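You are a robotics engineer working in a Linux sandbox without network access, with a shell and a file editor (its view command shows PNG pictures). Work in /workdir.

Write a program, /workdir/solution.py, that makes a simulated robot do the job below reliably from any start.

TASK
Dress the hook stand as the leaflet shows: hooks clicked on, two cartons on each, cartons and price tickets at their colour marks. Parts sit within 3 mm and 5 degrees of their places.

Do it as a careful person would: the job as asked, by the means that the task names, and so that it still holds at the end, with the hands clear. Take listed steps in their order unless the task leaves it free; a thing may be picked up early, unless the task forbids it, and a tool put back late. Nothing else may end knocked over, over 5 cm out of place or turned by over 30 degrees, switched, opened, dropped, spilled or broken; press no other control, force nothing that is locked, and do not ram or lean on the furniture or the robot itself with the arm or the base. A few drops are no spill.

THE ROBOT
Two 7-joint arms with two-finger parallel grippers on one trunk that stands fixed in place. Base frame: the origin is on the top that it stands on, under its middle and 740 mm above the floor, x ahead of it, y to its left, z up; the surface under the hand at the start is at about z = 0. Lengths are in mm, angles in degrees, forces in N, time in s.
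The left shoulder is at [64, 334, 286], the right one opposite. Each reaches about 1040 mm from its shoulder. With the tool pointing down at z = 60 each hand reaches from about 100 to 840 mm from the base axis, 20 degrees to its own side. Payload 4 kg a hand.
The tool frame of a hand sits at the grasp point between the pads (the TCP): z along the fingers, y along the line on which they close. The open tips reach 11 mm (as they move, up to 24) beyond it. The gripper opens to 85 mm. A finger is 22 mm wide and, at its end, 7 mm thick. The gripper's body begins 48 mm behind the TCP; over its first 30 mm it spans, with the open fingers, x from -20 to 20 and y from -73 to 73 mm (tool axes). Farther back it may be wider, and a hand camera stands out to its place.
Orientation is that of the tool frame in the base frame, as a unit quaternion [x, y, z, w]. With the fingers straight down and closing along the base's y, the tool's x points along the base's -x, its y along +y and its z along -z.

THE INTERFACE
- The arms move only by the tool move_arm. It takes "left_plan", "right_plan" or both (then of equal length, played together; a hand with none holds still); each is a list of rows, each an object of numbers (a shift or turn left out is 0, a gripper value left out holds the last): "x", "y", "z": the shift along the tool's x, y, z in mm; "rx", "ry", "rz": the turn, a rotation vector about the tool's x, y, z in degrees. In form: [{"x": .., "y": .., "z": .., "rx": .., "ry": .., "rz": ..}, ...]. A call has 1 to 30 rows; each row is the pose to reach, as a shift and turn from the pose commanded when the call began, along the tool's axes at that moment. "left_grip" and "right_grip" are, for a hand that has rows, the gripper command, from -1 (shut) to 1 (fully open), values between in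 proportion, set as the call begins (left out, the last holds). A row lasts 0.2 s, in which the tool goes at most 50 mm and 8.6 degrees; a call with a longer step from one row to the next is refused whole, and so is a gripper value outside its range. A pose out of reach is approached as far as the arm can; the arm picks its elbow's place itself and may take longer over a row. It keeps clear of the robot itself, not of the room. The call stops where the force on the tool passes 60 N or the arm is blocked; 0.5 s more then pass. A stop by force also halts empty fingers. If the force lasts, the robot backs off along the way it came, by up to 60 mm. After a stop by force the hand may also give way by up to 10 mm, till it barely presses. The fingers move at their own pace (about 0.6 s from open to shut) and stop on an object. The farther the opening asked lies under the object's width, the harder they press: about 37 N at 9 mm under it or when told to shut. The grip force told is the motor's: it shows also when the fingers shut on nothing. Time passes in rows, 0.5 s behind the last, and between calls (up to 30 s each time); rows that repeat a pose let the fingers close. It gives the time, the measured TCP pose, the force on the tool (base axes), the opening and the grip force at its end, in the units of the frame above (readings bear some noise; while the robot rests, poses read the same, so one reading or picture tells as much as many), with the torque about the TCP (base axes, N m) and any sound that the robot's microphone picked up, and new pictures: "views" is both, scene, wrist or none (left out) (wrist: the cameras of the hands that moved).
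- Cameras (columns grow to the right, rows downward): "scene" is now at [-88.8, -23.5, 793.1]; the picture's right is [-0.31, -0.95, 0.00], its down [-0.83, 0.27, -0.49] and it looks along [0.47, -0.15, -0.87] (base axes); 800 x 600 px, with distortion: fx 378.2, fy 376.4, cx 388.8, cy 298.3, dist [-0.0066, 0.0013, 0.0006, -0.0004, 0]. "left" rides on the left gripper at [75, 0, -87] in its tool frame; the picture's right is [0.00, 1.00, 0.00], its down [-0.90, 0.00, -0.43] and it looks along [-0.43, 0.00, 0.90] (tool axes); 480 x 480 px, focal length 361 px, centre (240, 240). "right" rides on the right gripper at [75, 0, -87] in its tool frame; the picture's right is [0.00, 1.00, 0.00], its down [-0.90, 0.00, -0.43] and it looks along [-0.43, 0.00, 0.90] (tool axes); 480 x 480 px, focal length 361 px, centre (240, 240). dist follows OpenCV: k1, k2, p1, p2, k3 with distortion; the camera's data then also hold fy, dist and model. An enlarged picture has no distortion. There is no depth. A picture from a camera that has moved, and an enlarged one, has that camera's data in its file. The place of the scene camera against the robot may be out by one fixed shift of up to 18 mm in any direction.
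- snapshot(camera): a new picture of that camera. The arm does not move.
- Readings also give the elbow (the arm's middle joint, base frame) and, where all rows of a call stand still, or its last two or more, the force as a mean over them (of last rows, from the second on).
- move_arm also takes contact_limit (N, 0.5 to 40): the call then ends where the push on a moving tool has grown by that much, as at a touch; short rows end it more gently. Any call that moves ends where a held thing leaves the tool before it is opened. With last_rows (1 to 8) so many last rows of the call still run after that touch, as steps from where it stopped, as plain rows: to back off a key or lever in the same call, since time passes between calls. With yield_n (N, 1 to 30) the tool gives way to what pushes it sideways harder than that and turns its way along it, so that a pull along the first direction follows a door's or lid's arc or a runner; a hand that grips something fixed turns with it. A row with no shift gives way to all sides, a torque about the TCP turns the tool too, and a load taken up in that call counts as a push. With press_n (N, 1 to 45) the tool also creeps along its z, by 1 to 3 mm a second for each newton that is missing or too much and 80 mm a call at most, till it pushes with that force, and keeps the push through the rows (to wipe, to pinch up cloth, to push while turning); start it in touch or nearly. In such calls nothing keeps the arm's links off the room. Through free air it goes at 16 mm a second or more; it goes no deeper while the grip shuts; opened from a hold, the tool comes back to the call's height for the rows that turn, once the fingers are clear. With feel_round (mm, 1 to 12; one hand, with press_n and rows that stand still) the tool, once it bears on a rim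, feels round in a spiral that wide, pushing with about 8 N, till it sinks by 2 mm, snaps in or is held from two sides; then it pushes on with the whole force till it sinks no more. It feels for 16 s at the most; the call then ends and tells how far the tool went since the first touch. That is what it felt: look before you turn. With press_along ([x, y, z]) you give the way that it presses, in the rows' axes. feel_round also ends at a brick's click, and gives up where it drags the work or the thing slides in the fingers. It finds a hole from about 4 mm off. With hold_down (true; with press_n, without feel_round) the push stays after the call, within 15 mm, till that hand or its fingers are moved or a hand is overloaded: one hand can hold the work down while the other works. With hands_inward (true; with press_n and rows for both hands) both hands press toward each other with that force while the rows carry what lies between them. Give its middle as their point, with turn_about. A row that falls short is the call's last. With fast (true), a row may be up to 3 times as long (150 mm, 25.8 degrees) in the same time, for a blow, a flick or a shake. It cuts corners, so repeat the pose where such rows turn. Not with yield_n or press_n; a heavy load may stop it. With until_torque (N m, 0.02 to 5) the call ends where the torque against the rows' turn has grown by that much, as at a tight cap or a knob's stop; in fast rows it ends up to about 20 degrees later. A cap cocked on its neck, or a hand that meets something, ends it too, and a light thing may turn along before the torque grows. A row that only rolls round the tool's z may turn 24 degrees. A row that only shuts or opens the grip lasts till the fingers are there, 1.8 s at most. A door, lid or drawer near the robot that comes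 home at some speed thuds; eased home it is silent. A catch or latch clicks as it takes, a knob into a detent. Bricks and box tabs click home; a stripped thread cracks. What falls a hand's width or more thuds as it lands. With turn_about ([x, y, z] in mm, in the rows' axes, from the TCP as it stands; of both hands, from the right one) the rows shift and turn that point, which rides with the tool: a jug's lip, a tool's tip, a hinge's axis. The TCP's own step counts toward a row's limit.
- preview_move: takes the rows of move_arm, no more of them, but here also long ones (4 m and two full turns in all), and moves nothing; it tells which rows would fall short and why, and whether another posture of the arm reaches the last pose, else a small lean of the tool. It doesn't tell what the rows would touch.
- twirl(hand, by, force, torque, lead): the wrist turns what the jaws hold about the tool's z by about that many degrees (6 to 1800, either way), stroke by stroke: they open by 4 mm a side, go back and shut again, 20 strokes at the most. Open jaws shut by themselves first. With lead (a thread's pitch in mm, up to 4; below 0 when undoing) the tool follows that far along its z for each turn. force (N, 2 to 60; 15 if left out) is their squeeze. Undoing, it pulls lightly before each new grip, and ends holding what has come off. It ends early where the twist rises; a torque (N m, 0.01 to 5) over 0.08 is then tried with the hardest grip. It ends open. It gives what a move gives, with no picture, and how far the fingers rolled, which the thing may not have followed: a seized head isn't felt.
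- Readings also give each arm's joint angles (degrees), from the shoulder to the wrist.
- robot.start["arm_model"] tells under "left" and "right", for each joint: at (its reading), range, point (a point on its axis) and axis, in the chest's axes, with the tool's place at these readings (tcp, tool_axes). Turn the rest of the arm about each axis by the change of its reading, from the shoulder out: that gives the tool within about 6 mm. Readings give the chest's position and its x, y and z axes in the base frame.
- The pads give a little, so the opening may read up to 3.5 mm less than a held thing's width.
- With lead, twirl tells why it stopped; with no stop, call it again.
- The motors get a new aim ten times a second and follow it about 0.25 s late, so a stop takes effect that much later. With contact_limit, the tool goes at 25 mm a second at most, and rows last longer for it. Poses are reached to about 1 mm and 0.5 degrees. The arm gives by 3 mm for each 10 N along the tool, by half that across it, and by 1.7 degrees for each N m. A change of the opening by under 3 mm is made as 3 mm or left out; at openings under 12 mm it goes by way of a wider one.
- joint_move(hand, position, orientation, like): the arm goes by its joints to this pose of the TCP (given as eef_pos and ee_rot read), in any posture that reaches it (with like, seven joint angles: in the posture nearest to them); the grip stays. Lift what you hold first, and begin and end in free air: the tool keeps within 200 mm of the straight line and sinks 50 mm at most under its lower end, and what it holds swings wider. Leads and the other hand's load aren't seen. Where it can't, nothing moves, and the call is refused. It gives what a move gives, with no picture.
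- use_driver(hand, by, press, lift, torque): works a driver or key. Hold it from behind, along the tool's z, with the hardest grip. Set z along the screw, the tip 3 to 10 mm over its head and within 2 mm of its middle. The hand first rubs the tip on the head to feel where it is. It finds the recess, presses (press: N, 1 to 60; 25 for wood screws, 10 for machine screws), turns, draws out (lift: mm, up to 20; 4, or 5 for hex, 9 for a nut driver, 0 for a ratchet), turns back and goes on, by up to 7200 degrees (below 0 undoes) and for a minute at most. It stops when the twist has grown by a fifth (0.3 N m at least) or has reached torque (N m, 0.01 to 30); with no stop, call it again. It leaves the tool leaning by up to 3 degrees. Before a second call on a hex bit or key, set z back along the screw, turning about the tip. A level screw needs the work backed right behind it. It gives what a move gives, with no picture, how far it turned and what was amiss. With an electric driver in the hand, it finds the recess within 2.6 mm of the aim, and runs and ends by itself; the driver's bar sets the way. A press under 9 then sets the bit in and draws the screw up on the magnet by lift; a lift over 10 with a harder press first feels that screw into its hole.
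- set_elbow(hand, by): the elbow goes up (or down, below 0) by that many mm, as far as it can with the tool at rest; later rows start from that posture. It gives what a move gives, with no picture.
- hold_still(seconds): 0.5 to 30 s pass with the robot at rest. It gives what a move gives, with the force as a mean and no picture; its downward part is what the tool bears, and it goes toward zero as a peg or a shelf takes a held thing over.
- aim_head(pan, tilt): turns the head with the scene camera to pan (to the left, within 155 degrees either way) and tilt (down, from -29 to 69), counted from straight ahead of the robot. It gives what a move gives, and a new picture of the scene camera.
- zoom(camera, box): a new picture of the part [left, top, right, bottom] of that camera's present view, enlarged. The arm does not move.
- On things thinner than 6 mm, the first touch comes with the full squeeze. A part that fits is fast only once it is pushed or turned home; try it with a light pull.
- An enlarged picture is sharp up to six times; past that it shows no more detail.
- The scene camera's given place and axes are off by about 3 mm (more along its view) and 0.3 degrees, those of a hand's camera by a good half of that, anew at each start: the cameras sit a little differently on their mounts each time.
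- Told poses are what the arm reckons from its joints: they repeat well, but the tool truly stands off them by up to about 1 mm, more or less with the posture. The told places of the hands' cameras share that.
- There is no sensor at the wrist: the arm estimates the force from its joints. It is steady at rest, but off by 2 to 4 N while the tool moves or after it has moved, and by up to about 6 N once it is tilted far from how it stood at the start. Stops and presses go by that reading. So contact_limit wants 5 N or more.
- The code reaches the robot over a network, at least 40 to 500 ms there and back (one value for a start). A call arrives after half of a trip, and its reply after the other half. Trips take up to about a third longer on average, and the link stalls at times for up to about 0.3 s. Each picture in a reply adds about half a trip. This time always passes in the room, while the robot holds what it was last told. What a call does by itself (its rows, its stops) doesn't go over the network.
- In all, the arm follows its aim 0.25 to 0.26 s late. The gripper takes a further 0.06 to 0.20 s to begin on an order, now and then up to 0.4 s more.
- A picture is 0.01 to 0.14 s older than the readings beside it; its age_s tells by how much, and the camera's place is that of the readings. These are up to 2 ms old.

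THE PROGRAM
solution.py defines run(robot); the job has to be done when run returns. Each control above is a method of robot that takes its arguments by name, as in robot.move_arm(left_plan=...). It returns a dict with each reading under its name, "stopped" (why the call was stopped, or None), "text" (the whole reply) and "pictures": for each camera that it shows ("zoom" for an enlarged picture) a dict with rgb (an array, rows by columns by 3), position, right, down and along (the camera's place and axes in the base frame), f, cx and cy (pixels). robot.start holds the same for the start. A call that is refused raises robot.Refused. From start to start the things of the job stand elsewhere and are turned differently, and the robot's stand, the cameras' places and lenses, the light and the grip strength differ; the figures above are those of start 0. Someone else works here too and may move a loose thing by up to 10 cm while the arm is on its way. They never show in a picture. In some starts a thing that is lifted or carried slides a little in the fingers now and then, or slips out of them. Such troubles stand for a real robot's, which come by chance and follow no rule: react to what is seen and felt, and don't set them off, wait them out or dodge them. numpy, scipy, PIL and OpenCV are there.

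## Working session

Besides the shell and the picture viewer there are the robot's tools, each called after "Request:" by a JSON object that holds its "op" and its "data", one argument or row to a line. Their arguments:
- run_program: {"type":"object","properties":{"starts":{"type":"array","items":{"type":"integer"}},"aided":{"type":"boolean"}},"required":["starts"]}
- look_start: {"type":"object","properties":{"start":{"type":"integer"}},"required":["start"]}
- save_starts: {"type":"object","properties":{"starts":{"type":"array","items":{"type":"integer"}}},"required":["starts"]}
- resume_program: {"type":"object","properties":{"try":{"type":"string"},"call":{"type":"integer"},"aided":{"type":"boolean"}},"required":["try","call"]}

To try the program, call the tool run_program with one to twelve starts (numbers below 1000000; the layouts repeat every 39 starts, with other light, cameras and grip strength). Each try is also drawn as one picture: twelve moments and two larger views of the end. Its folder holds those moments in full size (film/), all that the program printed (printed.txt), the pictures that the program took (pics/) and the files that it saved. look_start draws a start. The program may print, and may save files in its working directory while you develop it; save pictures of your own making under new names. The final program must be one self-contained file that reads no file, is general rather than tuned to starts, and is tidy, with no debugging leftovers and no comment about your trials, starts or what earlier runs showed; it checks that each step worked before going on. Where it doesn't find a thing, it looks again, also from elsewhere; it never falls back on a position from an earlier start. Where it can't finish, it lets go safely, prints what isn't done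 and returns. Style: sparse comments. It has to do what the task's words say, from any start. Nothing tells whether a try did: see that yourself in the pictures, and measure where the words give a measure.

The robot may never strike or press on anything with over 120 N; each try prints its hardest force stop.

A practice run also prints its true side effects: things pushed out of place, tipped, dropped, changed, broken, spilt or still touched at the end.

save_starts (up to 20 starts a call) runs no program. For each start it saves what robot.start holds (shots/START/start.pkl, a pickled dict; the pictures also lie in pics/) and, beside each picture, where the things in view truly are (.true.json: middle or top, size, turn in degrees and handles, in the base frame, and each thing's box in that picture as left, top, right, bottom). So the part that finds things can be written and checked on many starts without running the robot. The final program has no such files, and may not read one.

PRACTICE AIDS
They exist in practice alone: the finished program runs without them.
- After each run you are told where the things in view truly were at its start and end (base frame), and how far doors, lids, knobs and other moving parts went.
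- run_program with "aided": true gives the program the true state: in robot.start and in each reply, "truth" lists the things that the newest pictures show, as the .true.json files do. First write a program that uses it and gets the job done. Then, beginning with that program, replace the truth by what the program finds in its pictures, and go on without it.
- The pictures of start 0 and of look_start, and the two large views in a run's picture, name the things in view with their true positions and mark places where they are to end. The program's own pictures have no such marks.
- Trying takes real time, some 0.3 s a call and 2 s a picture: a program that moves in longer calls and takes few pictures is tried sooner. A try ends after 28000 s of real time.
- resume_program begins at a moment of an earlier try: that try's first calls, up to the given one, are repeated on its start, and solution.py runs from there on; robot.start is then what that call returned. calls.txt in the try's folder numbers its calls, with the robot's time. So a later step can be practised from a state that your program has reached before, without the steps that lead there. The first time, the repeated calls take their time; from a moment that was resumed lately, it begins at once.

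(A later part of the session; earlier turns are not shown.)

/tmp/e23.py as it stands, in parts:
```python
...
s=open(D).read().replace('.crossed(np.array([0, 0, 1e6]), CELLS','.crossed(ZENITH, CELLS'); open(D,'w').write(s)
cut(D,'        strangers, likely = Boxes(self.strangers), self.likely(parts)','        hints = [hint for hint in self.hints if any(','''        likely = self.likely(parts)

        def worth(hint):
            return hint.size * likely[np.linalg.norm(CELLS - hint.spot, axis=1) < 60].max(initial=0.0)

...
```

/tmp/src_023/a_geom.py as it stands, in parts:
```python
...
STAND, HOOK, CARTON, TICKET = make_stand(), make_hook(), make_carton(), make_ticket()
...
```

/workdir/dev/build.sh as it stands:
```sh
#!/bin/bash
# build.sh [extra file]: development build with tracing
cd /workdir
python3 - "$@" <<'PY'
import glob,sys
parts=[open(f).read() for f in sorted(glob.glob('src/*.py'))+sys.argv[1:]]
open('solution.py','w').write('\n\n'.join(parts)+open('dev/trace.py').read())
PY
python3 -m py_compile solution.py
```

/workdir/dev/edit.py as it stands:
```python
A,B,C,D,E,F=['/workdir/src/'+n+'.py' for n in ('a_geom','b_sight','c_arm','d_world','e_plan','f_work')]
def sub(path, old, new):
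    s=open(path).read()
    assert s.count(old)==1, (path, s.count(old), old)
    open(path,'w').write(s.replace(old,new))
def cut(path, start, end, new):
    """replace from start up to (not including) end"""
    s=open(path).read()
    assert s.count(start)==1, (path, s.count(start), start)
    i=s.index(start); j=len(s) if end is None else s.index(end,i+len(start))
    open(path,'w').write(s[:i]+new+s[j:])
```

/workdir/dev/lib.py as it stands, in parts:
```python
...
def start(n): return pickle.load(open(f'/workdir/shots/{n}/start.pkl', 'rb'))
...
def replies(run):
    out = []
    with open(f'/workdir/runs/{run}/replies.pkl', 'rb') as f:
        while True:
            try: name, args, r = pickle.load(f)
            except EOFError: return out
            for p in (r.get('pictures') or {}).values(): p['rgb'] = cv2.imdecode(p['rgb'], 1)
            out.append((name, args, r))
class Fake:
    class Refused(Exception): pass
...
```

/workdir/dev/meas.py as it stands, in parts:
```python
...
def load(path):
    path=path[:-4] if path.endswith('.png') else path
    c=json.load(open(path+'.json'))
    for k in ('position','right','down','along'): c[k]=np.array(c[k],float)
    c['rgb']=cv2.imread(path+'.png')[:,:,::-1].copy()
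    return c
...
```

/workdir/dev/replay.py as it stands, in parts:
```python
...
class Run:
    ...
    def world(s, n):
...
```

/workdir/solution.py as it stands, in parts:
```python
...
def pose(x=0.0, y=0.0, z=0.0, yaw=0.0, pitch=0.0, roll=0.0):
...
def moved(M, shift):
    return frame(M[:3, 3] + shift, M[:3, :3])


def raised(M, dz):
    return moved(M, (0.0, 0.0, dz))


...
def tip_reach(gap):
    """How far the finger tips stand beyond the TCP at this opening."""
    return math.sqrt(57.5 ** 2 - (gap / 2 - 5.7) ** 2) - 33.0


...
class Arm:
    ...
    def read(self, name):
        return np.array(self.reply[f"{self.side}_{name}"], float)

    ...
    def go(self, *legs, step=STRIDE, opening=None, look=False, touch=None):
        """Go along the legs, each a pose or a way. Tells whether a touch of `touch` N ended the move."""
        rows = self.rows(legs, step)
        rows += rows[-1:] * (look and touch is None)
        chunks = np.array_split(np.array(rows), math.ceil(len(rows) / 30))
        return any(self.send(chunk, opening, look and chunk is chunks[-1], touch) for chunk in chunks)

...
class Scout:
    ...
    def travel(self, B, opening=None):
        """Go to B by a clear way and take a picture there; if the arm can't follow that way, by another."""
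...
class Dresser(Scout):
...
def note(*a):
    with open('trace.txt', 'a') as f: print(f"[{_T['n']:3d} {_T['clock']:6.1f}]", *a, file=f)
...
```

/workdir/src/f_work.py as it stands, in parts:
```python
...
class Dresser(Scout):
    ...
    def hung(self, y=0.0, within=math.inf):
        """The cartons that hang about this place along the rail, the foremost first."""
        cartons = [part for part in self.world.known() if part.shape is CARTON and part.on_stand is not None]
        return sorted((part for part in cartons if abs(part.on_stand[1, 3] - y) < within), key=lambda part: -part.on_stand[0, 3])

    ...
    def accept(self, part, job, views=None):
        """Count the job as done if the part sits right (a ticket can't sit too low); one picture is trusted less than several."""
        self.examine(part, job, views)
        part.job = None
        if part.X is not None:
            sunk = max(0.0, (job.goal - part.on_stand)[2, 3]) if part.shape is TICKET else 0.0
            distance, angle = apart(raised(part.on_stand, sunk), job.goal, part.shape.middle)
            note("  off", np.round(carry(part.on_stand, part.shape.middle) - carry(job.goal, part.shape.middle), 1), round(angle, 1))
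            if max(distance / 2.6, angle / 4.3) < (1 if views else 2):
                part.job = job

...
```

```bash
cd /workdir; sed -n '58,100p' dev/lib.py; cat dev/buildh.sh; ls dev; cat dev/harness.py 2>/dev/null | head -70
```

```text
            out.append((name, args, r))
class Fake:
    class Refused(Exception): pass
    class End(BaseException): pass
    def __init__(s, run, upto=10**9):
        s.log = replies(run); s.start = s.log[0][2]; s.i = 0; s.upto = upto
    def __getattr__(s, name):
        def call(**args):
            s.i += 1
            if s.i >= min(len(s.log), s.upto + 1): raise Fake.End('end of record')
            n, a, r = s.log[s.i]
            if n != name: raise Fake.End(f'call {s.i}: recorded {n}, now {name}')
            if 'refused' in r: raise Fake.Refused(r['refused'])
            return r
        return call
def views_of(run, side):
    R = Fake(run); arm = Arm(R, side); out = []
    for i, (name, a, r) in enumerate(R.log[1:], 1):
        if side in (r.get('pictures') or {}) and side + '_eef_pos' in r:
            arm.take_in(r); v = arm.develop(); v.n = i; v.tool = arm.tool; out.append(v)
    return R, arm, out

NOTES = False
def note(*a):
    if NOTES: print(*a)
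#!/bin/bash
# buildh.sh "(hook,carton,ticket rates)" SALT
cd /workdir; sed -e "s/__RATE__/$1/; s/__SALT__/$2/" dev/drop.py > /tmp/drop_h.py; dev/build.sh /tmp/drop_h.py
ba.py
base.py
build.sh
buildh.sh
cr.py
crop.py
drop.py
edit.py
inhand.py
kin.py
lib.py
meas.py
mont.py
replay.py
slips.py
stands.json
sum.py
t3.py
trace.py
```

```bash
cd /workdir; cat dev/drop.py; python3 - <<'EOF'
import sys; sys.path.insert(0,'dev')
from edit import *
sub(F,'''            if max(distance / 2.6, angle / 4.3) < (1 if views else 2):
''','''            hidden = part.shape is CARTON and self.hung(part.on_stand[1, 3], 30)[0] is not part
            if max(distance / 2.6, angle / 4.3) < (2 if not views else 1.5 if hidden else 1):
''')
sub(F,'''        """Count the job as done if the part sits right (a ticket can't sit too low); one picture is trusted less than several."""''',
'''        """Count the job as done if the part sits right (a ticket can't sit too low). A measure from one picture,
        or of a half hidden carton, is trusted less."""''')
EOF
```

```text
# ---- test harness: the fingers let go at random moments of a carry
import os as _os
_RATE, _SALT = __RATE__, __SALT__
_H = {}
_init0 = Dresser.__init__
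def _init(self, robot):
    _H['d'] = self; _H['rng'] = np.random.default_rng(int(abs(robot.start['left_eef_pos'][0]) * 10) + _SALT); _H['grip'] = 1.0
    _init0(self, robot)
Dresser.__init__ = _init
_call0 = Arm.call
def _call(self, control, **a):
    d = _H.get('d'); key = self.side + '_plan'; gk = self.side + '_grip'
    if control != 'move_arm': return _call0(self, control, **a)
    _H['grip'] = a.get(gk, _H['grip'])
    load = getattr(d, 'load', None)
    if load is not _H.get('load'):
        _H['load'] = load; _H['due'] = self.reply['clock'] + _H['rng'].uniform(0.7, 6) if load is not None and _H['rng'].random() < _RATE[3] else 1e9
    if load is None or gk in a or not self.holding() or self.tool[2, 3] < 70 and len(a[key]) < 4: return _call0(self, control, **a)
    rows = a[key]; rate = _RATE[[HOOK, CARTON, TICKET].index(load.shape)] * (3 if 'contact_limit' in a else 1)
    hit = np.flatnonzero((_H['rng'].random(len(rows)) < rate) | (self.reply['clock'] + 0.4 + 0.2 * np.arange(len(rows)) > _H['due']))
    if not len(hit): return _call0(self, control, **a)
    _H['due'] = 1e9; k = int(hit[0]); Ms = [twist(np.array([r[n] for n in ('x', 'y', 'z', 'rx', 'ry', 'rz')])) for r in rows]
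    extra = {n: v for n, v in a.items() if n == 'contact_limit'}
    if k:
        _call0(self, control, **{key: rows[:k]}, **extra)
        if self.reply['stopped']: return
    base = Ms[k - 1] if k else np.eye(4)
    def row(M): return dict(zip(('x', 'y', 'z', 'rx', 'ry', 'rz'), map(float, [*M[:3, 3], *Rotation.from_matrix(M[:3, :3]).as_rotvec(degrees=True)])))
    note('HARNESS drop', load.paint, six(self.tool @ d.in_hand), 'stand', six(inv(d.world.stand) @ self.tool @ d.in_hand))
    _call0(self, control, **{key: [row(inv(base) @ M) for M in Ms[k:k + 3]], gk: min(1.0, 2 * (self.gap + 7) / 85 - 1)}, **extra)
    _call0(self, control, **{key: [row(np.eye(4))] * 2, gk: _H['grip']})
    self.reply = dict(self.reply, stopped='the held thing left the tool')
Arm.call = _call
_do0, _left0, _fails, _skipped = Dresser.do, Dresser.left, Counter(), set()
def _do(self, job):
    try:
        return _do0(self, job)
    except Trouble as t:
        _fails[job.name] += 'left the tool' not in str(t)
        if _fails[job.name] >= 4:
            note('HARNESS skip', job.name); _skipped.add(job.name)
            _skipped.update(j.name for j in self.jobs if job.step < j.step < 3 and j.goal[1, 3] == job.goal[1, 3])
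        raise
Dresser.do = _do
Dresser.left = lambda self: [j for j in _left0(self) if j.name not in _skipped]
```

```bash
cd /workdir; cat > dev/resume.py <<'EOF'
# ---- test harness: the first calls are answered from a record, the rest by the resumed robot
import pickle as _pk
_RUN, _N = "__RUN__", __N__
class _Resumed:
    def __init__(s, robot):
        s.r, s.Refused, s.i, s.log = robot, robot.Refused, 0, []
        with open(f'/workdir/runs/{_RUN}/replies.pkl', 'rb') as f:
            while sum('refused' not in r for _, _, r in s.log) <= _N:
                name, args, r = _pk.load(f)
                for p in (r.get('pictures') or {}).values(): p['rgb'] = cv2.imdecode(p['rgb'], 1)
                s.log.append((name, args, r))
        s.start = s.log[0][2]
    def __getattr__(s, name):
        def call(**args):
            s.i += 1
            if s.i >= len(s.log): return getattr(s.r, name)(**args)
            n, a, r = s.log[s.i]
            assert n == name, (s.i, n, name)
            if 'refused' in r: raise s.Refused(r['refused'])
            return r
        return call
_run1 = run
def run(robot):
    _run1(_Resumed(robot))
EOF
cat > dev/push.py <<'EOF'
# ---- test harness: before the first look at the full rows, the hand pushes a pair of cartons back
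_inspect0, _pushed = Dresser.inspect, []
def _inspect(self):
    if len(self.hung()) == 8 and not _pushed:
        _pushed.append(1)
        for y, by in __PUSH__:
            tip = self.world.stand @ pose(55.3 + 11 + 4, y, 130, pitch=50, roll=180) @ pose(z=-tip_reach(0))
            out = moved(tip, self.world.stand[:3, 0] * 50)
            self.travel(raised(out, 90), 0.0)
            self.arm.go(out, tip, moved(tip, -self.world.stand[:3, 0] * by), step=5)
            self.arm.go(out, raised(out, 90), step=10)
            note('HARNESS pushed', y, by)
    _inspect0(self)
Dresser.inspect = _inspect
EOF
cat > dev/buildr.sh <<'EOF'
#!/bin/bash
# buildr.sh RUN N [extra.py]: development build that goes on from call N of RUN
cd /workdir; dev/build.sh $3; sed -e "s/__RUN__/$1/; s/__N__/$2/" dev/resume.py >> solution.py; python3 -m py_compile solution.py
EOF
chmod +x dev/buildr.sh
grep -n "=====\|examine front yellow" runs/023_start21/trace.txt | tail -9
sed 's/__PUSH__/[(-43, 19)]/' dev/push.py > /tmp/push.py
```

```text
214:[205  384.9] ===== front blue carton
230:[218  409.7] ===== front yellow carton
244:[236  438.6]   examine front yellow carton [1.3, 0.5, -0.2, 0.9, -0.8, -0.0] [ 1.   87.    0.92] 1
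266:[242  447.6]   examine front yellow carton [2.0, 0.6, 0.0, 1.2, -0.8, -0.1] [  0.93 189.     0.93] 1
268:[242  447.6] ===== red ticket
283:[255  474.3] ===== green ticket
298:[267  498.0] ===== blue ticket
313:[279  522.8] ===== yellow ticket
348:[297  553.7]   examine front yellow carton [1.8, 0.6, -0.1, 1.2, -0.9, -0.0] [  0.93 191.     0.93] 1
```

```bash
cd /workdir; dev/buildr.sh 023_start21 236 /tmp/push.py; cat > /tmp/dry.py <<'EOF'
# dry run of the replayed part
import os,sys,pickle,types
os.makedirs('/tmp/dry',exist_ok=True); os.chdir('/tmp/dry')
for f in ('trace.txt','replies.pkl'):
    if os.path.exists(f): os.remove(f)
G={'__name__':'sol'}; exec(open('/workdir/solution.py').read(),G)
class R:
    class Refused(Exception): pass
    def __getattr__(s,n):
        def f(**a): print('LIVE',n); raise KeyboardInterrupt
        return f
try: G['run'](R())
except KeyboardInterrupt: pass
EOF
time python3 /tmp/dry.py; tail -3 /tmp/dry/trace.txt
```

```text
LIVE preview_move
LIVE preview_move
[236  438.6] stand [204.3, -249.8, 0.1, -0.3, 0.0, -0.0] [  0.89 292.     0.94] 0 30.0
[236  438.6]   examine front yellow carton [1.3, 0.5, -0.2, 0.9, -0.9, -0.0] [ 1.   87.    0.92] 1
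[236  438.6]   off [ 0.6  0.5 -0.2] 1.3
real	0m26.449s
user	0m26.451s
sys	0m0.592s
```

Request:
{"op": "resume_program", "data": {
  "try": "023_start21",
  "call": 236
}}

```text
start 21: the program ran to its end; ended at 843 s after 217 calls; force stops 0; side effects: none; picture: runs/024_start21/film.png
truly, at the start (base frame, mm): plaster carton middle [384.0, -610.0, 49.0], turned -68.0 degrees; plaster carton middle [214.0, 208.0, 49.0], turned 79.0 degrees; plaster ticket middle [133.0, 20.0, 27.0], turned 100.0 degrees; floss carton middle [349.0, 130.0, 49.0], turned -77.0 degrees; floss ticket middle [204.0, 33.0, 27.0], turned 100.0 degrees; bud carton middle [338.0, -737.0, 49.0], turned -70.0 degrees; bud carton middle [257.0, 134.0, 49.0], turned -110.0 degrees; bud ticket middle [98.0, 13.0, 27.0], turned 100.0 degrees; hair tie carton middle [385.0, 206.0, 49.0], turned 72.0 degrees; hair tie carton middle [285.0, -544.0, 49.0], turned -1.0 degrees; hair tie ticket middle [169.0, 26.0, 27.0], turned 100.0 degrees; loop hook middle [377.0, -495.0, 11.0], turned 106.0 degrees; loop hook middle [102.0, -612.0, 11.0], turned 98.0 degrees; loop hook middle [324.0, -6.0, 11.0], turned 88.0 degrees; hook stand middle [255.0, -250.0, 90.0], turned 90.0 degrees
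truly, at the end (base frame, mm): plaster carton middle [260.0, -380.0, 119.0], turned -90.0 degrees; plaster carton middle [232.0, -380.0, 117.0], turned 90.0 degrees; plaster ticket middle [323.0, -379.0, 31.0], turned 89.0 degrees; floss carton middle [232.0, -293.0, 116.0], turned 90.0 degrees; floss carton middle [260.0, -293.0, 119.0], turned 90.0 degrees; floss ticket middle [323.0, -294.0, 31.0], turned 90.0 degrees; bud carton middle [232.0, -208.0, 116.0], turned -90.0 degrees; bud carton middle [260.0, -207.0, 119.0], turned -90.0 degrees; bud ticket middle [323.0, -207.0, 31.0], turned 90.0 degrees; hair tie carton middle [232.0, -121.0, 116.0], turned -90.0 degrees; hair tie carton middle [261.0, -121.0, 119.0], turned 91.0 degrees; hair tie ticket middle [323.0, -121.0, 31.0], turned 90.0 degrees; loop hook middle [244.0, -379.0, 165.0], turned 90.0 degrees; loop hook middle [244.0, -207.0, 165.0], turned 90.0 degrees; loop hook middle [244.0, -120.0, 165.0], turned 91.0 degrees; loop hook middle [244.0, -293.0, 165.0], turned 90.0 degrees
The stand is dressed.
calls 453 clock 843.1 cpu 47
```

```bash
cd /workdir; awk -F'[][ ]+' '$2>=236' runs/024_start21/trace.txt | grep -v "travel\|stand \[\|load\|line up\|gap\|  part \[" | cut -c1-170 | grep -v "examine" | head -70
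```

```text
[236  438.6]   off [ 0.6  0.5 -0.2] 1.3
[241  480.9] HARNESS pushed -43 19
[247  489.5]   off [ 1.7 -0.1  0.3] 1.3
[247  489.5]   off [-3.2  0.7 -0. ] 1.4
[247  489.5]   off [ 0.5 -0.3  0.1] 1.1
[247  489.5]   off [ 0.9 -0.1  0.1] 1.2
[247  489.5]   off [1.3 0.4 0.2] 1.2
[247  489.5]   off [-9.8  0.1 -1.1] 0.5
[247  489.5]   off [ 0.2 -0.   0.1] 1.0
[247  489.5]   off [1.4 0.7 0.1] 1.4
[253  498.9]   off [-10.6  -0.3  -1.5] 0.7
[253  498.9] ===== front green carton
[253  498.9] plan fit green [250.2, -293.0, 68.9, -0.0, -0.6, -0.1] 14.3 [0.0, 42.5, 180.0] (76, 2) None
[262  513.2]   off [-0.2  0.4 -0.4] 1.1
[269  522.4]   off [0.8 0.1 0.2] 1.2
[269  522.4]   off [6.4 0.8 0.2] 1.0
[269  522.4]   off [-0.  -0.3 -0. ] 1.2
[269  522.4]   off [ 0.5 -0.1  0.1] 1.5
[269  522.4]   off [0.8 0.7 0.1] 1.1
[269  522.4]   off [ 0.1  0.6 -0.2] 1.0
[269  522.4]   off [-0.2 -0.1  0.1] 1.2
[269  522.4]   off [ 0.8  0.7 -0.1] 1.4
[275  531.6]   off [ 5.7  0.5 -0.2] 1.3
[275  531.6] ===== back green carton
[275  531.6] plan unhang green [260.9, -292.0, 70.3, -1.0, -0.7, 0.1] 19.2 [0.0, 27.5, 180.0] (76, 2) None
[289  555.9] plan unhang red [261.3, -378.1, 70.6, -1.1, -0.7, -0.1] 23.5 [0.0, 17.5, 180.0] (76, 2) None
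[303  580.8] plan unhang blue [261.2, -206.9, 70.5, 0.5, -0.8, -0.2] 18.5 [0.0, 27.5, 180.0] (76, 2) None
[319  607.1] plan fit green [238.9, -292.1, 67.8, -0.8, -1.2, -0.0] 21.5 [0.0, 20.0, 180.0] (76, 2) None
[321  610.4] TROUBLE the part is not as it seemed
[322  612.2] ===== back green carton
[326  617.3] sweep [ 240. -300.   20.] 15
[328  619.3] study green [ 278. -266.   54.] 4817
[332  624.8] study green [ 276. -285.  100.] 5046
[334  629.0] study green [ 277. -288.  108.] 4548
[334  629.0]   try 372 0.75 [278.5, -288.0, 71.0, -178.1, 1.1, -1.0] [277.5, -289.2, 71.4, -175.7, 0.6, 0.4] [  0.87 286.     0.87]
[334  629.0]   try 372 0.66 [273.7, -287.1, 64.6, -2.4, 1.1, 0.9] [277.4, -289.2, 71.4, 4.3, -0.5, -0.4] [  0.87 286.     0.87]
[334  629.0]   try 372 0.65 [273.4, -286.3, 53.3, 175.7, -2.9, -1.1] [277.5, -289.2, 56.2, -175.5, 0.1, 0.5] [  0.39 282.     0.85]
[334  629.0]   try 372 0.62 [288.0, -282.2, 160.3, -178.7, -7.8, -174.4] [281.7, -288.3, 158.3, -172.7, -4.8, -179.3] [  0.37 302.     0.82]
[334  629.0]   try 372 0.61 [285.3, -285.9, 156.9, -5.2, 7.7, 177.4] [283.2, -287.1, 146.1, -7.2, 12.0, 178.6] [  0.3  310.     0.77]
[334  629.0]   made out 372 green [277.5, -289.2, 71.4, 4.3, -0.6, -0.4]
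[334  629.0] plan fit green [277.5, -289.2, 71.4, 4.3, -0.6, -0.4] 19.0 [0.0, 27.5, 180.0] (76, 2) None
[343  645.8]   off [-0.4  0.4 -0.1] 0.9
[349  653.1]   off [ 1.2 -0.1 -0.3] 1.0
[349  653.1]   off [ 0.8  0.4 -0.2] 1.0
[349  653.1]   off [ 0.9 -0.1 -0.1] 0.8
[349  653.1]   off [ 1.6 -0.1  0.1] 1.1
[349  653.1]   off [2.  0.6 0.1] 1.4
[349  653.1] ===== front red carton
[349  653.1] plan fit red [180.0, -740.0, 0.0, -0.3, 0.0, 0.0] 24.0 [0.0, 20.0, 180.0] (76, 2) None
[365  681.7]   off [-0.7 -0.6 -0.1] 0.9
[365  681.7] ===== front blue carton
[365  681.7] plan fit blue [340.0, 60.0, 0.0, -0.3, 0.0, 0.0] 23.5 [0.0, 22.5, 180.0] (76, 2) None
[378  705.8]   off [-0.5  0.2 -0.1] 0.9
[378  705.8] ===== front green carton
[378  705.8] plan fit green [300.0, -660.0, 0.0, -0.3, 0.0, 0.0] 24.0 [0.0, 20.0, 180.0] (76, 2) None
[393  732.9]   off [-0.7  0.  -0.2] 1.0
[399  740.2]   off [1.4 0.  0.1] 1.3
[399  740.2]   off [0.7 0.2 0. ] 1.4
[399  740.2]   off [ 0.2 -0.2 -0.1] 1.2
[399  740.2]   off [ 0.7 -0.1  0.1] 1.3
[399  740.2]   off [-0.2 -0.1  0.1] 1.0
[399  740.2]   off [-0.   0.4 -0.1] 0.7
[399  740.2]   off [-0.1  0.5 -0. ] 0.9
[399  740.2]   off [ 1.1  0.7 -0. ] 1.4
[399  740.2] ===== red ticket
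[399  740.2] plan fit red [133.0, 20.3, 7.4, 10.6, 0.6, -0.0] 24.0 [0.0, 30.0, 180.0] (72, 2) None
[409  760.7]   slot -0.8 -0.1 [0.2 0.8 0. ]
[411  764.4]   off [-0.2  0.3 -1. ] 0.6
[411  764.4] ===== green ticket
[411  764.4] plan fit green [203.8, 33.4, 7.3, 10.6, 0.2, 0.6] 24.0 [0.0, 30.0, 180.0] (72, 2) None
```

```bash
cd /workdir; dev/build.sh; cp -r src /tmp/src_025
```

```text
(no output)
```

Request:
{"op": "run_program", "data": {
  "starts": [3,4,11,13,19,23,24,25]
}}

```text
start 3: the program ran to its end; ended at 744 s after 412 calls; force stops 0; side effects: none; picture: runs/025_start3/film.png
truly, at the start (base frame, mm): plaster carton middle [429.0, -609.0, 49.0], turned 21.0 degrees; plaster carton middle [237.0, 52.0, 49.0], turned -66.0 degrees; plaster ticket middle [153.0, -140.0, 27.0], turned 77.0 degrees; floss carton middle [481.0, 64.0, 49.0], turned -101.0 degrees; floss carton middle [293.0, -656.0, 49.0], turned -164.0 degrees; floss ticket middle [223.0, -156.0, 27.0], turned 77.0 degrees; bud carton middle [417.0, -731.0, 49.0], turned 11.0 degrees; bud carton middle [299.0, 73.0, 49.0], turned 110.0 degrees; bud ticket middle [118.0, -131.0, 27.0], turned 77.0 degrees; hair tie carton middle [457.0, 181.0, 49.0], turned -19.0 degrees; hair tie carton middle [351.0, -578.0, 49.0], turned 91.0 degrees; hair tie ticket middle [188.0, -148.0, 27.0], turned 77.0 degrees; loop hook middle [466.0, -547.0, 11.0], turned 104.0 degrees; loop hook middle [273.0, -548.0, 11.0], turned 73.0 degrees; loop hook middle [372.0, -37.0, 11.0], turned 61.0 degrees; hook stand middle [355.0, -300.0, 90.0], turned 90.0 degrees
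truly, at the end (base frame, mm): plaster carton middle [361.0, -429.0, 119.0], turned 90.0 degrees; plaster carton middle [332.0, -429.0, 116.0], turned -90.0 degrees; plaster ticket middle [423.0, -429.0, 31.0], turned 89.0 degrees; floss carton middle [333.0, -343.0, 117.0], turned 90.0 degrees; floss carton middle [360.0, -343.0, 119.0], turned -90.0 degrees; floss ticket middle [423.0, -343.0, 31.0], turned -91.0 degrees; bud carton middle [361.0, -257.0, 119.0], turned -90.0 degrees; bud carton middle [332.0, -257.0, 116.0], turned 90.0 degrees; bud ticket middle [423.0, -257.0, 31.0], turned 90.0 degrees; hair tie carton middle [332.0, -171.0, 116.0], turned 90.0 degrees; hair tie carton middle [360.0, -171.0, 119.0], turned 90.0 degrees; hair tie ticket middle [423.0, -172.0, 31.0], turned -91.0 degrees; loop hook middle [344.0, -257.0, 165.0], turned 89.0 degrees; loop hook middle [344.0, -343.0, 165.0], turned 90.0 degrees; loop hook middle [344.0, -171.0, 165.0], turned 90.0 degrees; loop hook middle [344.0, -429.0, 165.0], turned 90.0 degrees
The stand is dressed.
calls 412 clock 744.4 cpu 81

start 4: the program ran to its end; ended at 4 s after 2 calls; force stops 0; side effects: none; picture: runs/025_start4/film.png
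truly, at the start (base frame, mm): plaster carton middle [319.0, -648.0, 49.0], turned 146.0 degrees; plaster carton middle [197.0, 223.0, 49.0], turned 122.0 degrees; plaster ticket middle [-6.0, -115.0, 27.0], turned 71.0 degrees; floss carton middle [307.0, 90.0, 49.0], turned 104.0 degrees; floss carton middle [200.0, -774.0, 49.0], turned -134.0 degrees; floss ticket middle [62.0, -138.0, 27.0], turned 71.0 degrees; bud carton middle [308.0, -788.0, 49.0], turned 139.0 degrees; bud carton middle [141.0, 15.0, 49.0], turned 19.0 degrees; bud ticket middle [-40.0, -103.0, 27.0], turned 71.0 degrees; hair tie carton middle [274.0, 267.0, 49.0], turned 40.0 degrees; hair tie carton middle [212.0, -575.0, 49.0], turned -148.0 degrees; hair tie ticket middle [28.0, -126.0, 27.0], turned 71.0 degrees; loop hook middle [334.0, -531.0, 11.0], turned 73.0 degrees; loop hook middle [94.0, -519.0, 11.0], turned 81.0 degrees; loop hook middle [37.0, -602.0, 11.0], turned 114.0 degrees; loop hook middle [274.0, 1.0, 11.0], turned 93.0 degrees
truly, at the end (base frame, mm): plaster carton middle [319.0, -648.0, 49.0], turned 146.0 degrees; plaster carton middle [197.0, 223.0, 49.0], turned 122.0 degrees; plaster ticket middle [-6.0, -115.0, 27.0], turned 71.0 degrees; floss carton middle [307.0, 90.0, 49.0], turned 104.0 degrees; floss carton middle [200.0, -774.0, 49.0], turned -134.0 degrees; floss ticket middle [62.0, -138.0, 27.0], turned 71.0 degrees; bud carton middle [308.0, -788.0, 49.0], turned 139.0 degrees; bud carton middle [141.0, 15.0, 49.0], turned 19.0 degrees; bud ticket middle [-40.0, -103.0, 27.0], turned 71.0 degrees; hair tie carton middle [274.0, 267.0, 49.0], turned 40.0 degrees; hair tie carton middle [212.0, -575.0, 49.0], turned -148.0 degrees; hair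 tie ticket middle [28.0, -126.0, 27.0], turned 71.0 degrees; loop hook middle [334.0, -531.0, 11.0], turned 73.0 degrees; loop hook middle [94.0, -519.0, 11.0], turned 81.0 degrees; loop hook middle [37.0, -602.0, 11.0], turned 114.0 degrees; loop hook middle [274.0, 1.0, 11.0], turned 93.0 degrees
Stopped: left hand would fall short: row 4, 5 (row 4: joint 6 at its end (1 is at the shoulder); short by 14.0 mm and 0.0 degrees; no clear posture reaches the last pose from here; it does with the tool turned by [0.0, -15.0, 0.0] degrees about the base axes).
Not done: all of it.
calls 1 clock 0 cpu 4

start 11: the program ran to its end; ended at 400 s after 228 calls; force stops 0; side effects: none; picture: runs/025_start11/film.png
truly, at the start (base frame, mm): plaster carton middle [346.0, -531.0, 49.0], turned 48.0 degrees; plaster carton middle [149.0, 214.0, 49.0], turned 77.0 degrees; plaster ticket middle [112.0, 112.0, 27.0], turned 79.0 degrees; floss carton middle [384.0, 90.0, 49.0], turned 7.0 degrees; floss carton middle [360.0, -643.0, 49.0], turned -155.0 degrees; floss ticket middle [183.0, 98.0, 27.0], turned 79.0 degrees; bud carton middle [271.0, -591.0, 49.0], turned -112.0 degrees; bud carton middle [298.0, 182.0, 49.0], turned 127.0 degrees; bud ticket middle [77.0, 119.0, 27.0], turned 79.0 degrees; hair tie carton middle [224.0, 320.0, 49.0], turned 25.0 degrees; hair tie ticket middle [148.0, 105.0, 27.0], turned 79.0 degrees; loop hook middle [381.0, -458.0, 11.0], turned 91.0 degrees; loop hook middle [234.0, -470.0, 11.0], turned 78.0 degrees; loop hook middle [68.0, -447.0, 11.0], turned 122.0 degrees; loop hook middle [291.0, 53.0, 11.0], turned 79.0 degrees; hook stand middle [255.0, -200.0, 90.0], turned 90.0 degrees
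truly, at the end (base frame, mm): plaster carton middle [346.0, -531.0, 49.0], turned 48.0 degrees; plaster carton middle [149.0, 214.0, 49.0], turned 77.0 degrees; plaster ticket middle [112.0, 112.0, 27.0], turned 79.0 degrees; floss carton middle [384.0, 90.0, 49.0], turned 7.0 degrees; floss carton middle [360.0, -643.0, 49.0], turned -155.0 degrees; floss ticket middle [183.0, 98.0, 27.0], turned 79.0 degrees; bud carton middle [271.0, -591.0, 49.0], turned -112.0 degrees; bud carton middle [298.0, 182.0, 49.0], turned 127.0 degrees; bud ticket middle [77.0, 119.0, 27.0], turned 79.0 degrees; hair tie carton middle [224.0, 320.0, 49.0], turned 25.0 degrees; hair tie carton middle [175.0, -586.0, 49.0], turned 112.0 degrees; hair tie ticket middle [148.0, 105.0, 27.0], turned 79.0 degrees; loop hook middle [244.0, -243.0, 165.0], turned 89.0 degrees; loop hook middle [265.0, -426.0, 6.0], turned -116.0 degrees; loop hook middle [244.0, -157.0, 165.0], turned 89.0 degrees; loop hook middle [244.0, -330.0, 165.0], turned 89.0 degrees
Stopped: the hook at the yellow mark can't be fitted.
Not done: hook at the yellow mark, back red carton, back green carton, back blue carton, back yellow carton, front red carton, front green carton, front blue carton, front yellow carton, red ticket, green ticket, blue ticket, yellow ticket.
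calls 228 clock 400.0 cpu 65

start 13: the program ran to its end; ended at 507 s after 275 calls; force stops 0; side effects: none; picture: runs/025_start13/film.png
truly, at the start (base frame, mm): plaster carton middle [487.0, -595.0, 49.0], turned -26.0 degrees; plaster carton middle [446.0, 281.0, 49.0], turned -161.0 degrees; plaster ticket middle [240.0, 35.0, 27.0], turned 101.0 degrees; floss carton middle [460.0, 72.0, 49.0], turned 55.0 degrees; floss carton middle [420.0, -697.0, 49.0], turned 86.0 degrees; floss ticket middle [311.0, 50.0, 27.0], turned 101.0 degrees; bud carton middle [480.0, -688.0, 49.0], turned 16.0 degrees; bud carton middle [241.0, 160.0, 49.0], turned 58.0 degrees; bud ticket middle [205.0, 28.0, 27.0], turned 101.0 degrees; hair tie carton middle [461.0, 189.0, 49.0], turned 113.0 degrees; hair tie carton middle [375.0, -626.0, 49.0], turned 103.0 degrees; hair tie ticket middle [275.0, 42.0, 27.0], turned 101.0 degrees; loop hook middle [463.0, -529.0, 11.0], turned 95.0 degrees; loop hook middle [246.0, -480.0, 11.0], turned 82.0 degrees; loop hook middle [254.0, -577.0, 11.0], turned 123.0 degrees; loop hook middle [480.0, -20.0, 11.0], turned 90.0 degrees
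truly, at the end (base frame, mm): plaster carton middle [361.0, -378.0, 119.0], turned -90.0 degrees; plaster carton middle [334.0, -379.0, 117.0], turned -90.0 degrees; plaster ticket middle [423.0, -380.0, 31.0], turned 89.0 degrees; floss carton middle [333.0, -293.0, 117.0], turned -91.0 degrees; floss carton middle [361.0, -293.0, 119.0], turned 90.0 degrees; floss ticket middle [423.0, -294.0, 31.0], turned 89.0 degrees; bud carton middle [361.0, -207.0, 119.0], turned -90.0 degrees; bud carton middle [333.0, -207.0, 117.0], turned 90.0 degrees; bud ticket middle [423.0, -207.0, 31.0], turned 90.0 degrees; hair tie carton middle [333.0, -121.0, 117.0], turned -90.0 degrees; hair tie carton middle [361.0, -121.0, 119.0], turned 90.0 degrees; hair tie ticket middle [423.0, -122.0, 31.0], turned -90.0 degrees; loop hook middle [344.0, -121.0, 165.0], turned 90.0 degrees; loop hook middle [344.0, -293.0, 165.0], turned 90.0 degrees; loop hook middle [344.0, -379.0, 165.0], turned 90.0 degrees; loop hook middle [344.0, -207.0, 165.0], turned 89.0 degrees
The stand is dressed.
calls 275 clock 507.3 cpu 29

start 19: the program ran to its end; ended at 771 s after 379 calls; force stops 0; side effects: none; picture: runs/025_start19/film.png
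truly, at the start (base frame, mm): plaster carton middle [357.0, -197.0, 49.0], turned -171.0 degrees; plaster carton middle [180.0, 671.0, 49.0], turned -94.0 degrees; plaster ticket middle [77.0, 507.0, 27.0], turned 67.0 degrees; floss carton middle [378.0, 564.0, 49.0], turned 79.0 degrees; floss carton middle [255.0, -307.0, 49.0], turned -64.0 degrees; floss ticket middle [143.0, 478.0, 27.0], turned 67.0 degrees; bud carton middle [365.0, -280.0, 49.0], turned 83.0 degrees; bud carton middle [244.0, 598.0, 49.0], turned 37.0 degrees; bud ticket middle [43.0, 521.0, 27.0], turned 67.0 degrees; hair tie carton middle [275.0, 686.0, 49.0], turned -134.0 degrees; hair tie carton middle [262.0, -212.0, 49.0], turned -141.0 degrees; hair tie ticket middle [110.0, 493.0, 27.0], turned 67.0 degrees; loop hook middle [293.0, -111.0, 11.0], turned 88.0 degrees; loop hook middle [138.0, -58.0, 11.0], turned 59.0 degrees; loop hook middle [125.0, -164.0, 11.0], turned 62.0 degrees; loop hook middle [279.0, 460.0, 11.0], turned 73.0 degrees
truly, at the end (base frame, mm): plaster carton middle [182.0, 71.0, 116.0], turned 90.0 degrees; plaster carton middle [210.0, 71.0, 119.0], turned 90.0 degrees; plaster ticket middle [273.0, 72.0, 31.0], turned -89.0 degrees; floss carton middle [182.0, 156.0, 116.0], turned -90.0 degrees; floss carton middle [210.0, 156.0, 119.0], turned -90.0 degrees; floss ticket middle [273.0, 157.0, 31.0], turned -89.0 degrees; bud carton middle [183.0, 243.0, 117.0], turned -90.0 degrees; bud carton middle [211.0, 243.0, 119.0], turned -90.0 degrees; bud ticket middle [273.0, 243.0, 31.0], turned -90.0 degrees; hair tie carton middle [211.0, 329.0, 119.0], turned 90.0 degrees; hair tie carton middle [182.0, 329.0, 116.0], turned 90.0 degrees;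 hair tie ticket middle [273.0, 329.0, 31.0], turned -90.0 degrees; loop hook middle [194.0, 71.0, 165.0], turned 90.0 degrees; loop hook middle [194.0, 243.0, 165.0], turned 90.0 degrees; loop hook middle [194.0, 329.0, 165.0], turned 90.0 degrees; loop hook middle [194.0, 157.0, 165.0], turned 91.0 degrees
The stand is dressed.
calls 379 clock 770.5 cpu 41

start 23: the program ran to its end; ended at 687 s after 370 calls; force stops 0; side effects: none; picture: runs/025_start23/film.png
truly, at the start (base frame, mm): plaster carton middle [423.0, -656.0, 49.0], turned 88.0 degrees; plaster carton middle [295.0, 210.0, 49.0], turned 54.0 degrees; plaster ticket middle [132.0, -9.0, 27.0], turned 55.0 degrees; floss carton middle [445.0, 34.0, 49.0], turned 129.0 degrees; floss ticket middle [191.0, -50.0, 27.0], turned 55.0 degrees; bud carton middle [478.0, -766.0, 49.0], turned -40.0 degrees; bud carton middle [201.0, 113.0, 49.0], turned 103.0 degrees; bud ticket middle [102.0, 11.0, 27.0], turned 55.0 degrees; hair tie carton middle [443.0, 220.0, 49.0], turned -119.0 degrees; hair tie carton middle [379.0, -556.0, 49.0], turned 81.0 degrees; hair tie ticket middle [162.0, -30.0, 27.0], turned 55.0 degrees; loop hook middle [475.0, -489.0, 11.0], turned 109.0 degrees; loop hook middle [239.0, -504.0, 11.0], turned 84.0 degrees; loop hook middle [237.0, -594.0, 11.0], turned 122.0 degrees; loop hook middle [344.0, -15.0, 11.0], turned 104.0 degrees; hook stand middle [355.0, -250.0, 90.0], turned 90.0 degrees
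truly, at the end (base frame, mm): plaster carton middle [332.0, -379.0, 116.0], turned 90.0 degrees; plaster carton middle [360.0, -379.0, 119.0], turned -90.0 degrees; plaster ticket middle [424.0, -379.0, 31.0], turned 90.0 degrees; floss carton middle [360.0, -293.0, 119.0], turned 90.0 degrees; floss carton middle [332.0, -293.0, 116.0], turned 90.0 degrees; floss ticket middle [423.0, -293.0, 31.0], turned -91.0 degrees; bud carton middle [332.0, -207.0, 116.0], turned -90.0 degrees; bud carton middle [361.0, -207.0, 119.0], turned 90.0 degrees; bud ticket middle [423.0, -207.0, 31.0], turned 90.0 degrees; hair tie carton middle [360.0, -121.0, 119.0], turned 89.0 degrees; hair tie carton middle [333.0, -120.0, 117.0], turned 90.0 degrees; hair tie ticket middle [423.0, -121.0, 31.0], turned 90.0 degrees; loop hook middle [344.0, -293.0, 165.0], turned 89.0 degrees; loop hook middle [344.0, -120.0, 165.0], turned 91.0 degrees; loop hook middle [344.0, -379.0, 165.0], turned 90.0 degrees; loop hook middle [344.0, -207.0, 165.0], turned 90.0 degrees
The stand is dressed.
calls 370 clock 686.6 cpu 80

start 24: the program ran to its end; ended at 601 s after 331 calls; force stops 0; side effects: none; picture: runs/025_start24/film.png
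truly, at the start (base frame, mm): plaster carton middle [483.0, -637.0, 49.0], turned 68.0 degrees; plaster carton middle [308.0, 161.0, 49.0], turned 126.0 degrees; plaster ticket middle [142.0, -38.0, 27.0], turned 79.0 degrees; floss carton middle [499.0, -17.0, 49.0], turned -36.0 degrees; floss carton middle [253.0, -748.0, 49.0], turned 14.0 degrees; floss ticket middle [213.0, -52.0, 27.0], turned 79.0 degrees; bud carton middle [378.0, -687.0, 49.0], turned 152.0 degrees; bud carton middle [379.0, 69.0, 49.0], turned 70.0 degrees; bud ticket middle [107.0, -31.0, 27.0], turned 79.0 degrees; hair tie carton middle [424.0, 164.0, 49.0], turned -115.0 degrees; hair tie ticket middle [178.0, -45.0, 27.0], turned 79.0 degrees; loop hook middle [490.0, -545.0, 11.0], turned 87.0 degrees; loop hook middle [338.0, -503.0, 11.0], turned 62.0 degrees; loop hook middle [249.0, -577.0, 11.0], turned 97.0 degrees; loop hook middle [363.0, -14.0, 11.0], turned 105.0 degrees; hook stand leaflet middle [52.0, -687.0, 133.0], turned 99.0 degrees
truly, at the end (base frame, mm): plaster carton middle [332.0, -379.0, 116.0], turned 90.0 degrees; plaster carton middle [360.0, -379.0, 119.0], turned 90.0 degrees; plaster ticket middle [423.0, -379.0, 31.0], turned 90.0 degrees; floss carton middle [331.0, -293.0, 116.0], turned -90.0 degrees; floss carton middle [360.0, -293.0, 119.0], turned 90.0 degrees; floss ticket middle [423.0, -294.0, 31.0], turned -91.0 degrees; bud carton middle [332.0, -207.0, 116.0], turned 90.0 degrees; bud carton middle [360.0, -207.0, 119.0], turned -90.0 degrees; bud ticket middle [423.0, -207.0, 31.0], turned 91.0 degrees; hair tie carton middle [360.0, -121.0, 119.0], turned 90.0 degrees; hair tie carton middle [333.0, -121.0, 117.0], turned -90.0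 degrees; hair tie ticket middle [423.0, -122.0, 31.0], turned 90.0 degrees; loop hook middle [344.0, -207.0, 165.0], turned 90.0 degrees; loop hook middle [344.0, -292.0, 165.0], turned 91.0 degrees; loop hook middle [344.0, -121.0, 165.0], turned 89.0 degrees; loop hook middle [344.0, -379.0, 165.0], turned 90.0 degrees
The stand is dressed.
calls 331 clock 601.2 cpu 43

start 25: the program ran to its end; ended at 525 s after 272 calls; force stops 0; side effects: none; picture: runs/025_start25/film.png
truly, at the start (base frame, mm): plaster carton middle [463.0, -596.0, 49.0], turned -77.0 degrees; plaster carton middle [244.0, 260.0, 49.0], turned 164.0 degrees; plaster ticket middle [120.0, -74.0, 27.0], turned 102.0 degrees; floss carton middle [461.0, 51.0, 49.0], turned -176.0 degrees; floss carton middle [331.0, -802.0, 49.0], turned 120.0 degrees; floss ticket middle [190.0, -58.0, 27.0], turned 102.0 degrees; bud carton middle [472.0, -697.0, 49.0], turned 99.0 degrees; bud carton middle [313.0, 149.0, 49.0], turned -86.0 degrees; bud ticket middle [85.0, -81.0, 27.0], turned 102.0 degrees; hair tie carton middle [507.0, 239.0, 49.0], turned 1.0 degrees; hair tie carton middle [379.0, -651.0, 49.0], turned 107.0 degrees; hair tie ticket middle [155.0, -66.0, 27.0], turned 102.0 degrees; loop hook middle [456.0, -500.0, 11.0], turned 97.0 degrees; loop hook middle [306.0, -509.0, 11.0], turned 86.0 degrees; loop hook middle [294.0, -622.0, 11.0], turned 108.0 degrees; loop hook middle [378.0, -25.0, 11.0], turned 96.0 degrees
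truly, at the end (base frame, mm): plaster carton middle [332.0, -380.0, 116.0], turned -90.0 degrees; plaster carton middle [361.0, -379.0, 119.0], turned 90.0 degrees; plaster ticket middle [423.0, -378.0, 31.0], turned 90.0 degrees; floss carton middle [361.0, -293.0, 119.0], turned 90.0 degrees; floss carton middle [332.0, -293.0, 116.0], turned 90.0 degrees; floss ticket middle [423.0, -293.0, 31.0], turned -89.0 degrees; bud carton middle [333.0, -207.0, 117.0], turned 90.0 degrees; bud carton middle [361.0, -207.0, 119.0], turned -90.0 degrees; bud ticket middle [423.0, -207.0, 31.0], turned 91.0 degrees; hair tie carton middle [361.0, -121.0, 119.0], turned 90.0 degrees; hair tie carton middle [333.0, -121.0, 117.0], turned 90.0 degrees; hair tie ticket middle [423.0, -120.0, 31.0], turned 91.0 degrees; loop hook middle [344.0, -207.0, 165.0], turned 91.0 degrees; loop hook middle [344.0, -121.0, 165.0], turned 90.0 degrees; loop hook middle [344.0, -379.0, 165.0], turned 90.0 degrees; loop hook middle [344.0, -293.0, 165.0], turned 90.0 degrees
The stand is dressed.
calls 272 clock 524.9 cpu 39
```

```bash
cd /workdir; cat runs/025_start4/trace.txt | cut -c1-420; cat runs/025_start4/calls.txt; python3 - <<'EOF'
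import sys; sys.path.insert(0,'/workdir/dev')
from lib import *
for n in range(26):
    s=start(n)
    print(n, [ (side, np.round(s[side+'_eef_pos']).tolist(), np.round(s[side+'_joint angles']).astype(int).tolist()) for side in ('left',)], np.round(s['arm_model']['left']['point'][0]).tolist())
EOF
grep -l REFUSED runs/02[2-5]*/trace.txt
```

```text
[  0    0.0] REFUSED joint_move it found no way there; nothing moved
[  1    0.0]   preview left hand would fall short: row 4, 5 (row 4: joint 6 at its end (1 is at the shoulder); short by 14.0 mm and 0.0 degrees; no clear posture reaches the last pose from here; it does with the tool turned by [0.0, -15.0, 0.0] degrees about the base axes)
1 4.0 s preview_move
0 [('left', [458.0, -44.0, 369.0], [46, 34, 7, 48, -4, 98, 139])] [60.0, 330.0, -128.0]
1 [('left', [458.0, -41.0, 369.0], [37, 34, -14, 48, 8, 98, 133])] [60.0, 330.0, -128.0]
2 [('left', [542.0, -34.0, 296.0], [38, 44, 3, 44, -2, 93, 144])] [60.0, 330.0, -128.0]
3 [('left', [458.0, -41.0, 369.0], [48, 33, 13, 49, -7, 98, 141])] [60.0, 330.0, -128.0]
4 [('left', [460.0, -23.0, 369.0], [44, 32, 6, 52, -3, 96, 140])] [60.0, 330.0, -128.0]
5 [('left', [457.0, -50.0, 362.0], [34, 36, -24, 48, 14, 98, 128])] [60.0, 330.0, -128.0]
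6 [('left', [457.0, -53.0, 369.0], [45, 35, 3, 46, -2, 99, 137])] [60.0, 330.0, -128.0]
7 [('left', [542.0, -35.0, 291.0], [34, 44, -9, 44, 6, 92, 140])] [60.0, 330.0, -128.0]
8 [('left', [452.0, -86.0, 321.0], [42, 38, -10, 50, 6, 92, 130])] [60.0, 330.0, -128.0]
9 [('left', [459.0, -28.0, 365.0], [45, 32, 7, 52, -4, 96, 141])] [60.0, 330.0, -128.0]
10 [('left', [458.0, -44.0, 369.0], [37, 35, -14, 48, 8, 98, 132])] [60.0, 330.0, -128.0]
11 [('left', [454.0, -70.0, 369.0], [47, 37, 4, 43, -2, 100, 136])] [60.0, 330.0, -128.0]
12 [('left', [460.0, -6.0, 369.0], [39, 30, -1, 55, 1, 95, 140])] [60.0, 330.0, -128.0]
13 [('left', [453.0, -80.0, 353.0], [49, 37, 7, 45, -4, 98, 136])] [60.0, 330.0, -128.0]
14 [('left', [453.0, -81.0, 369.0], [47, 38, 2, 40, -1, 101, 134])] [60.0, 330.0, -128.0]
15 [('left', [455.0, -69.0, 369.0], [47, 37, 4, 43, -2, 100, 136])] [60.0, 330.0, -128.0]
16 [('left', [456.0, -58.0, 369.0], [47, 35, 7, 46, -4, 99, 138])] [60.0, 330.0, -128.0]
17 [('left', [460.0, -5.0, 369.0], [34, 30, -12, 55, 6, 95, 136])] [60.0, 330.0, -128.0]
18 [('left', [543.0, 9.0, 285.0], [27, 40, -16, 54, 10, 87, 140])] [60.0, 330.0, -128.0]
19 [('left', [62.0, 677.0, 351.0], [-83, 5, 8, 94, -1, 82, -89])] [60.0, 330.0, -128.0]
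20 [('left', [542.0, -45.0, 286.0], [34, 45, -10, 43, 7, 92, 139])] [60.0, 330.0, -128.0]
21 [('left', [459.0, -25.0, 370.0], [36, 32, -13, 51, 7, 97, 134])] [60.0, 330.0, -128.0]
22 [('left', [459.0, -28.0, 369.0], [41, 32, -1, 51, 1, 97, 138])] [60.0, 330.0, -128.0]
23 [('left', [459.0, -25.0, 369.0], [36, 32, -13, 51, 7, 97, 134])] [60.0, 330.0, -128.0]
24 [('left', [460.0, -3.0, 370.0], [34, 30, -12, 55, 6, 95, 136])] [60.0, 330.0, -128.0]
25 [('left', [459.0, -27.0, 369.0], [48, 32, 13, 52, -7, 97, 143])] [60.0, 330.0, -128.0]
runs/025_start4/trace.txt
```

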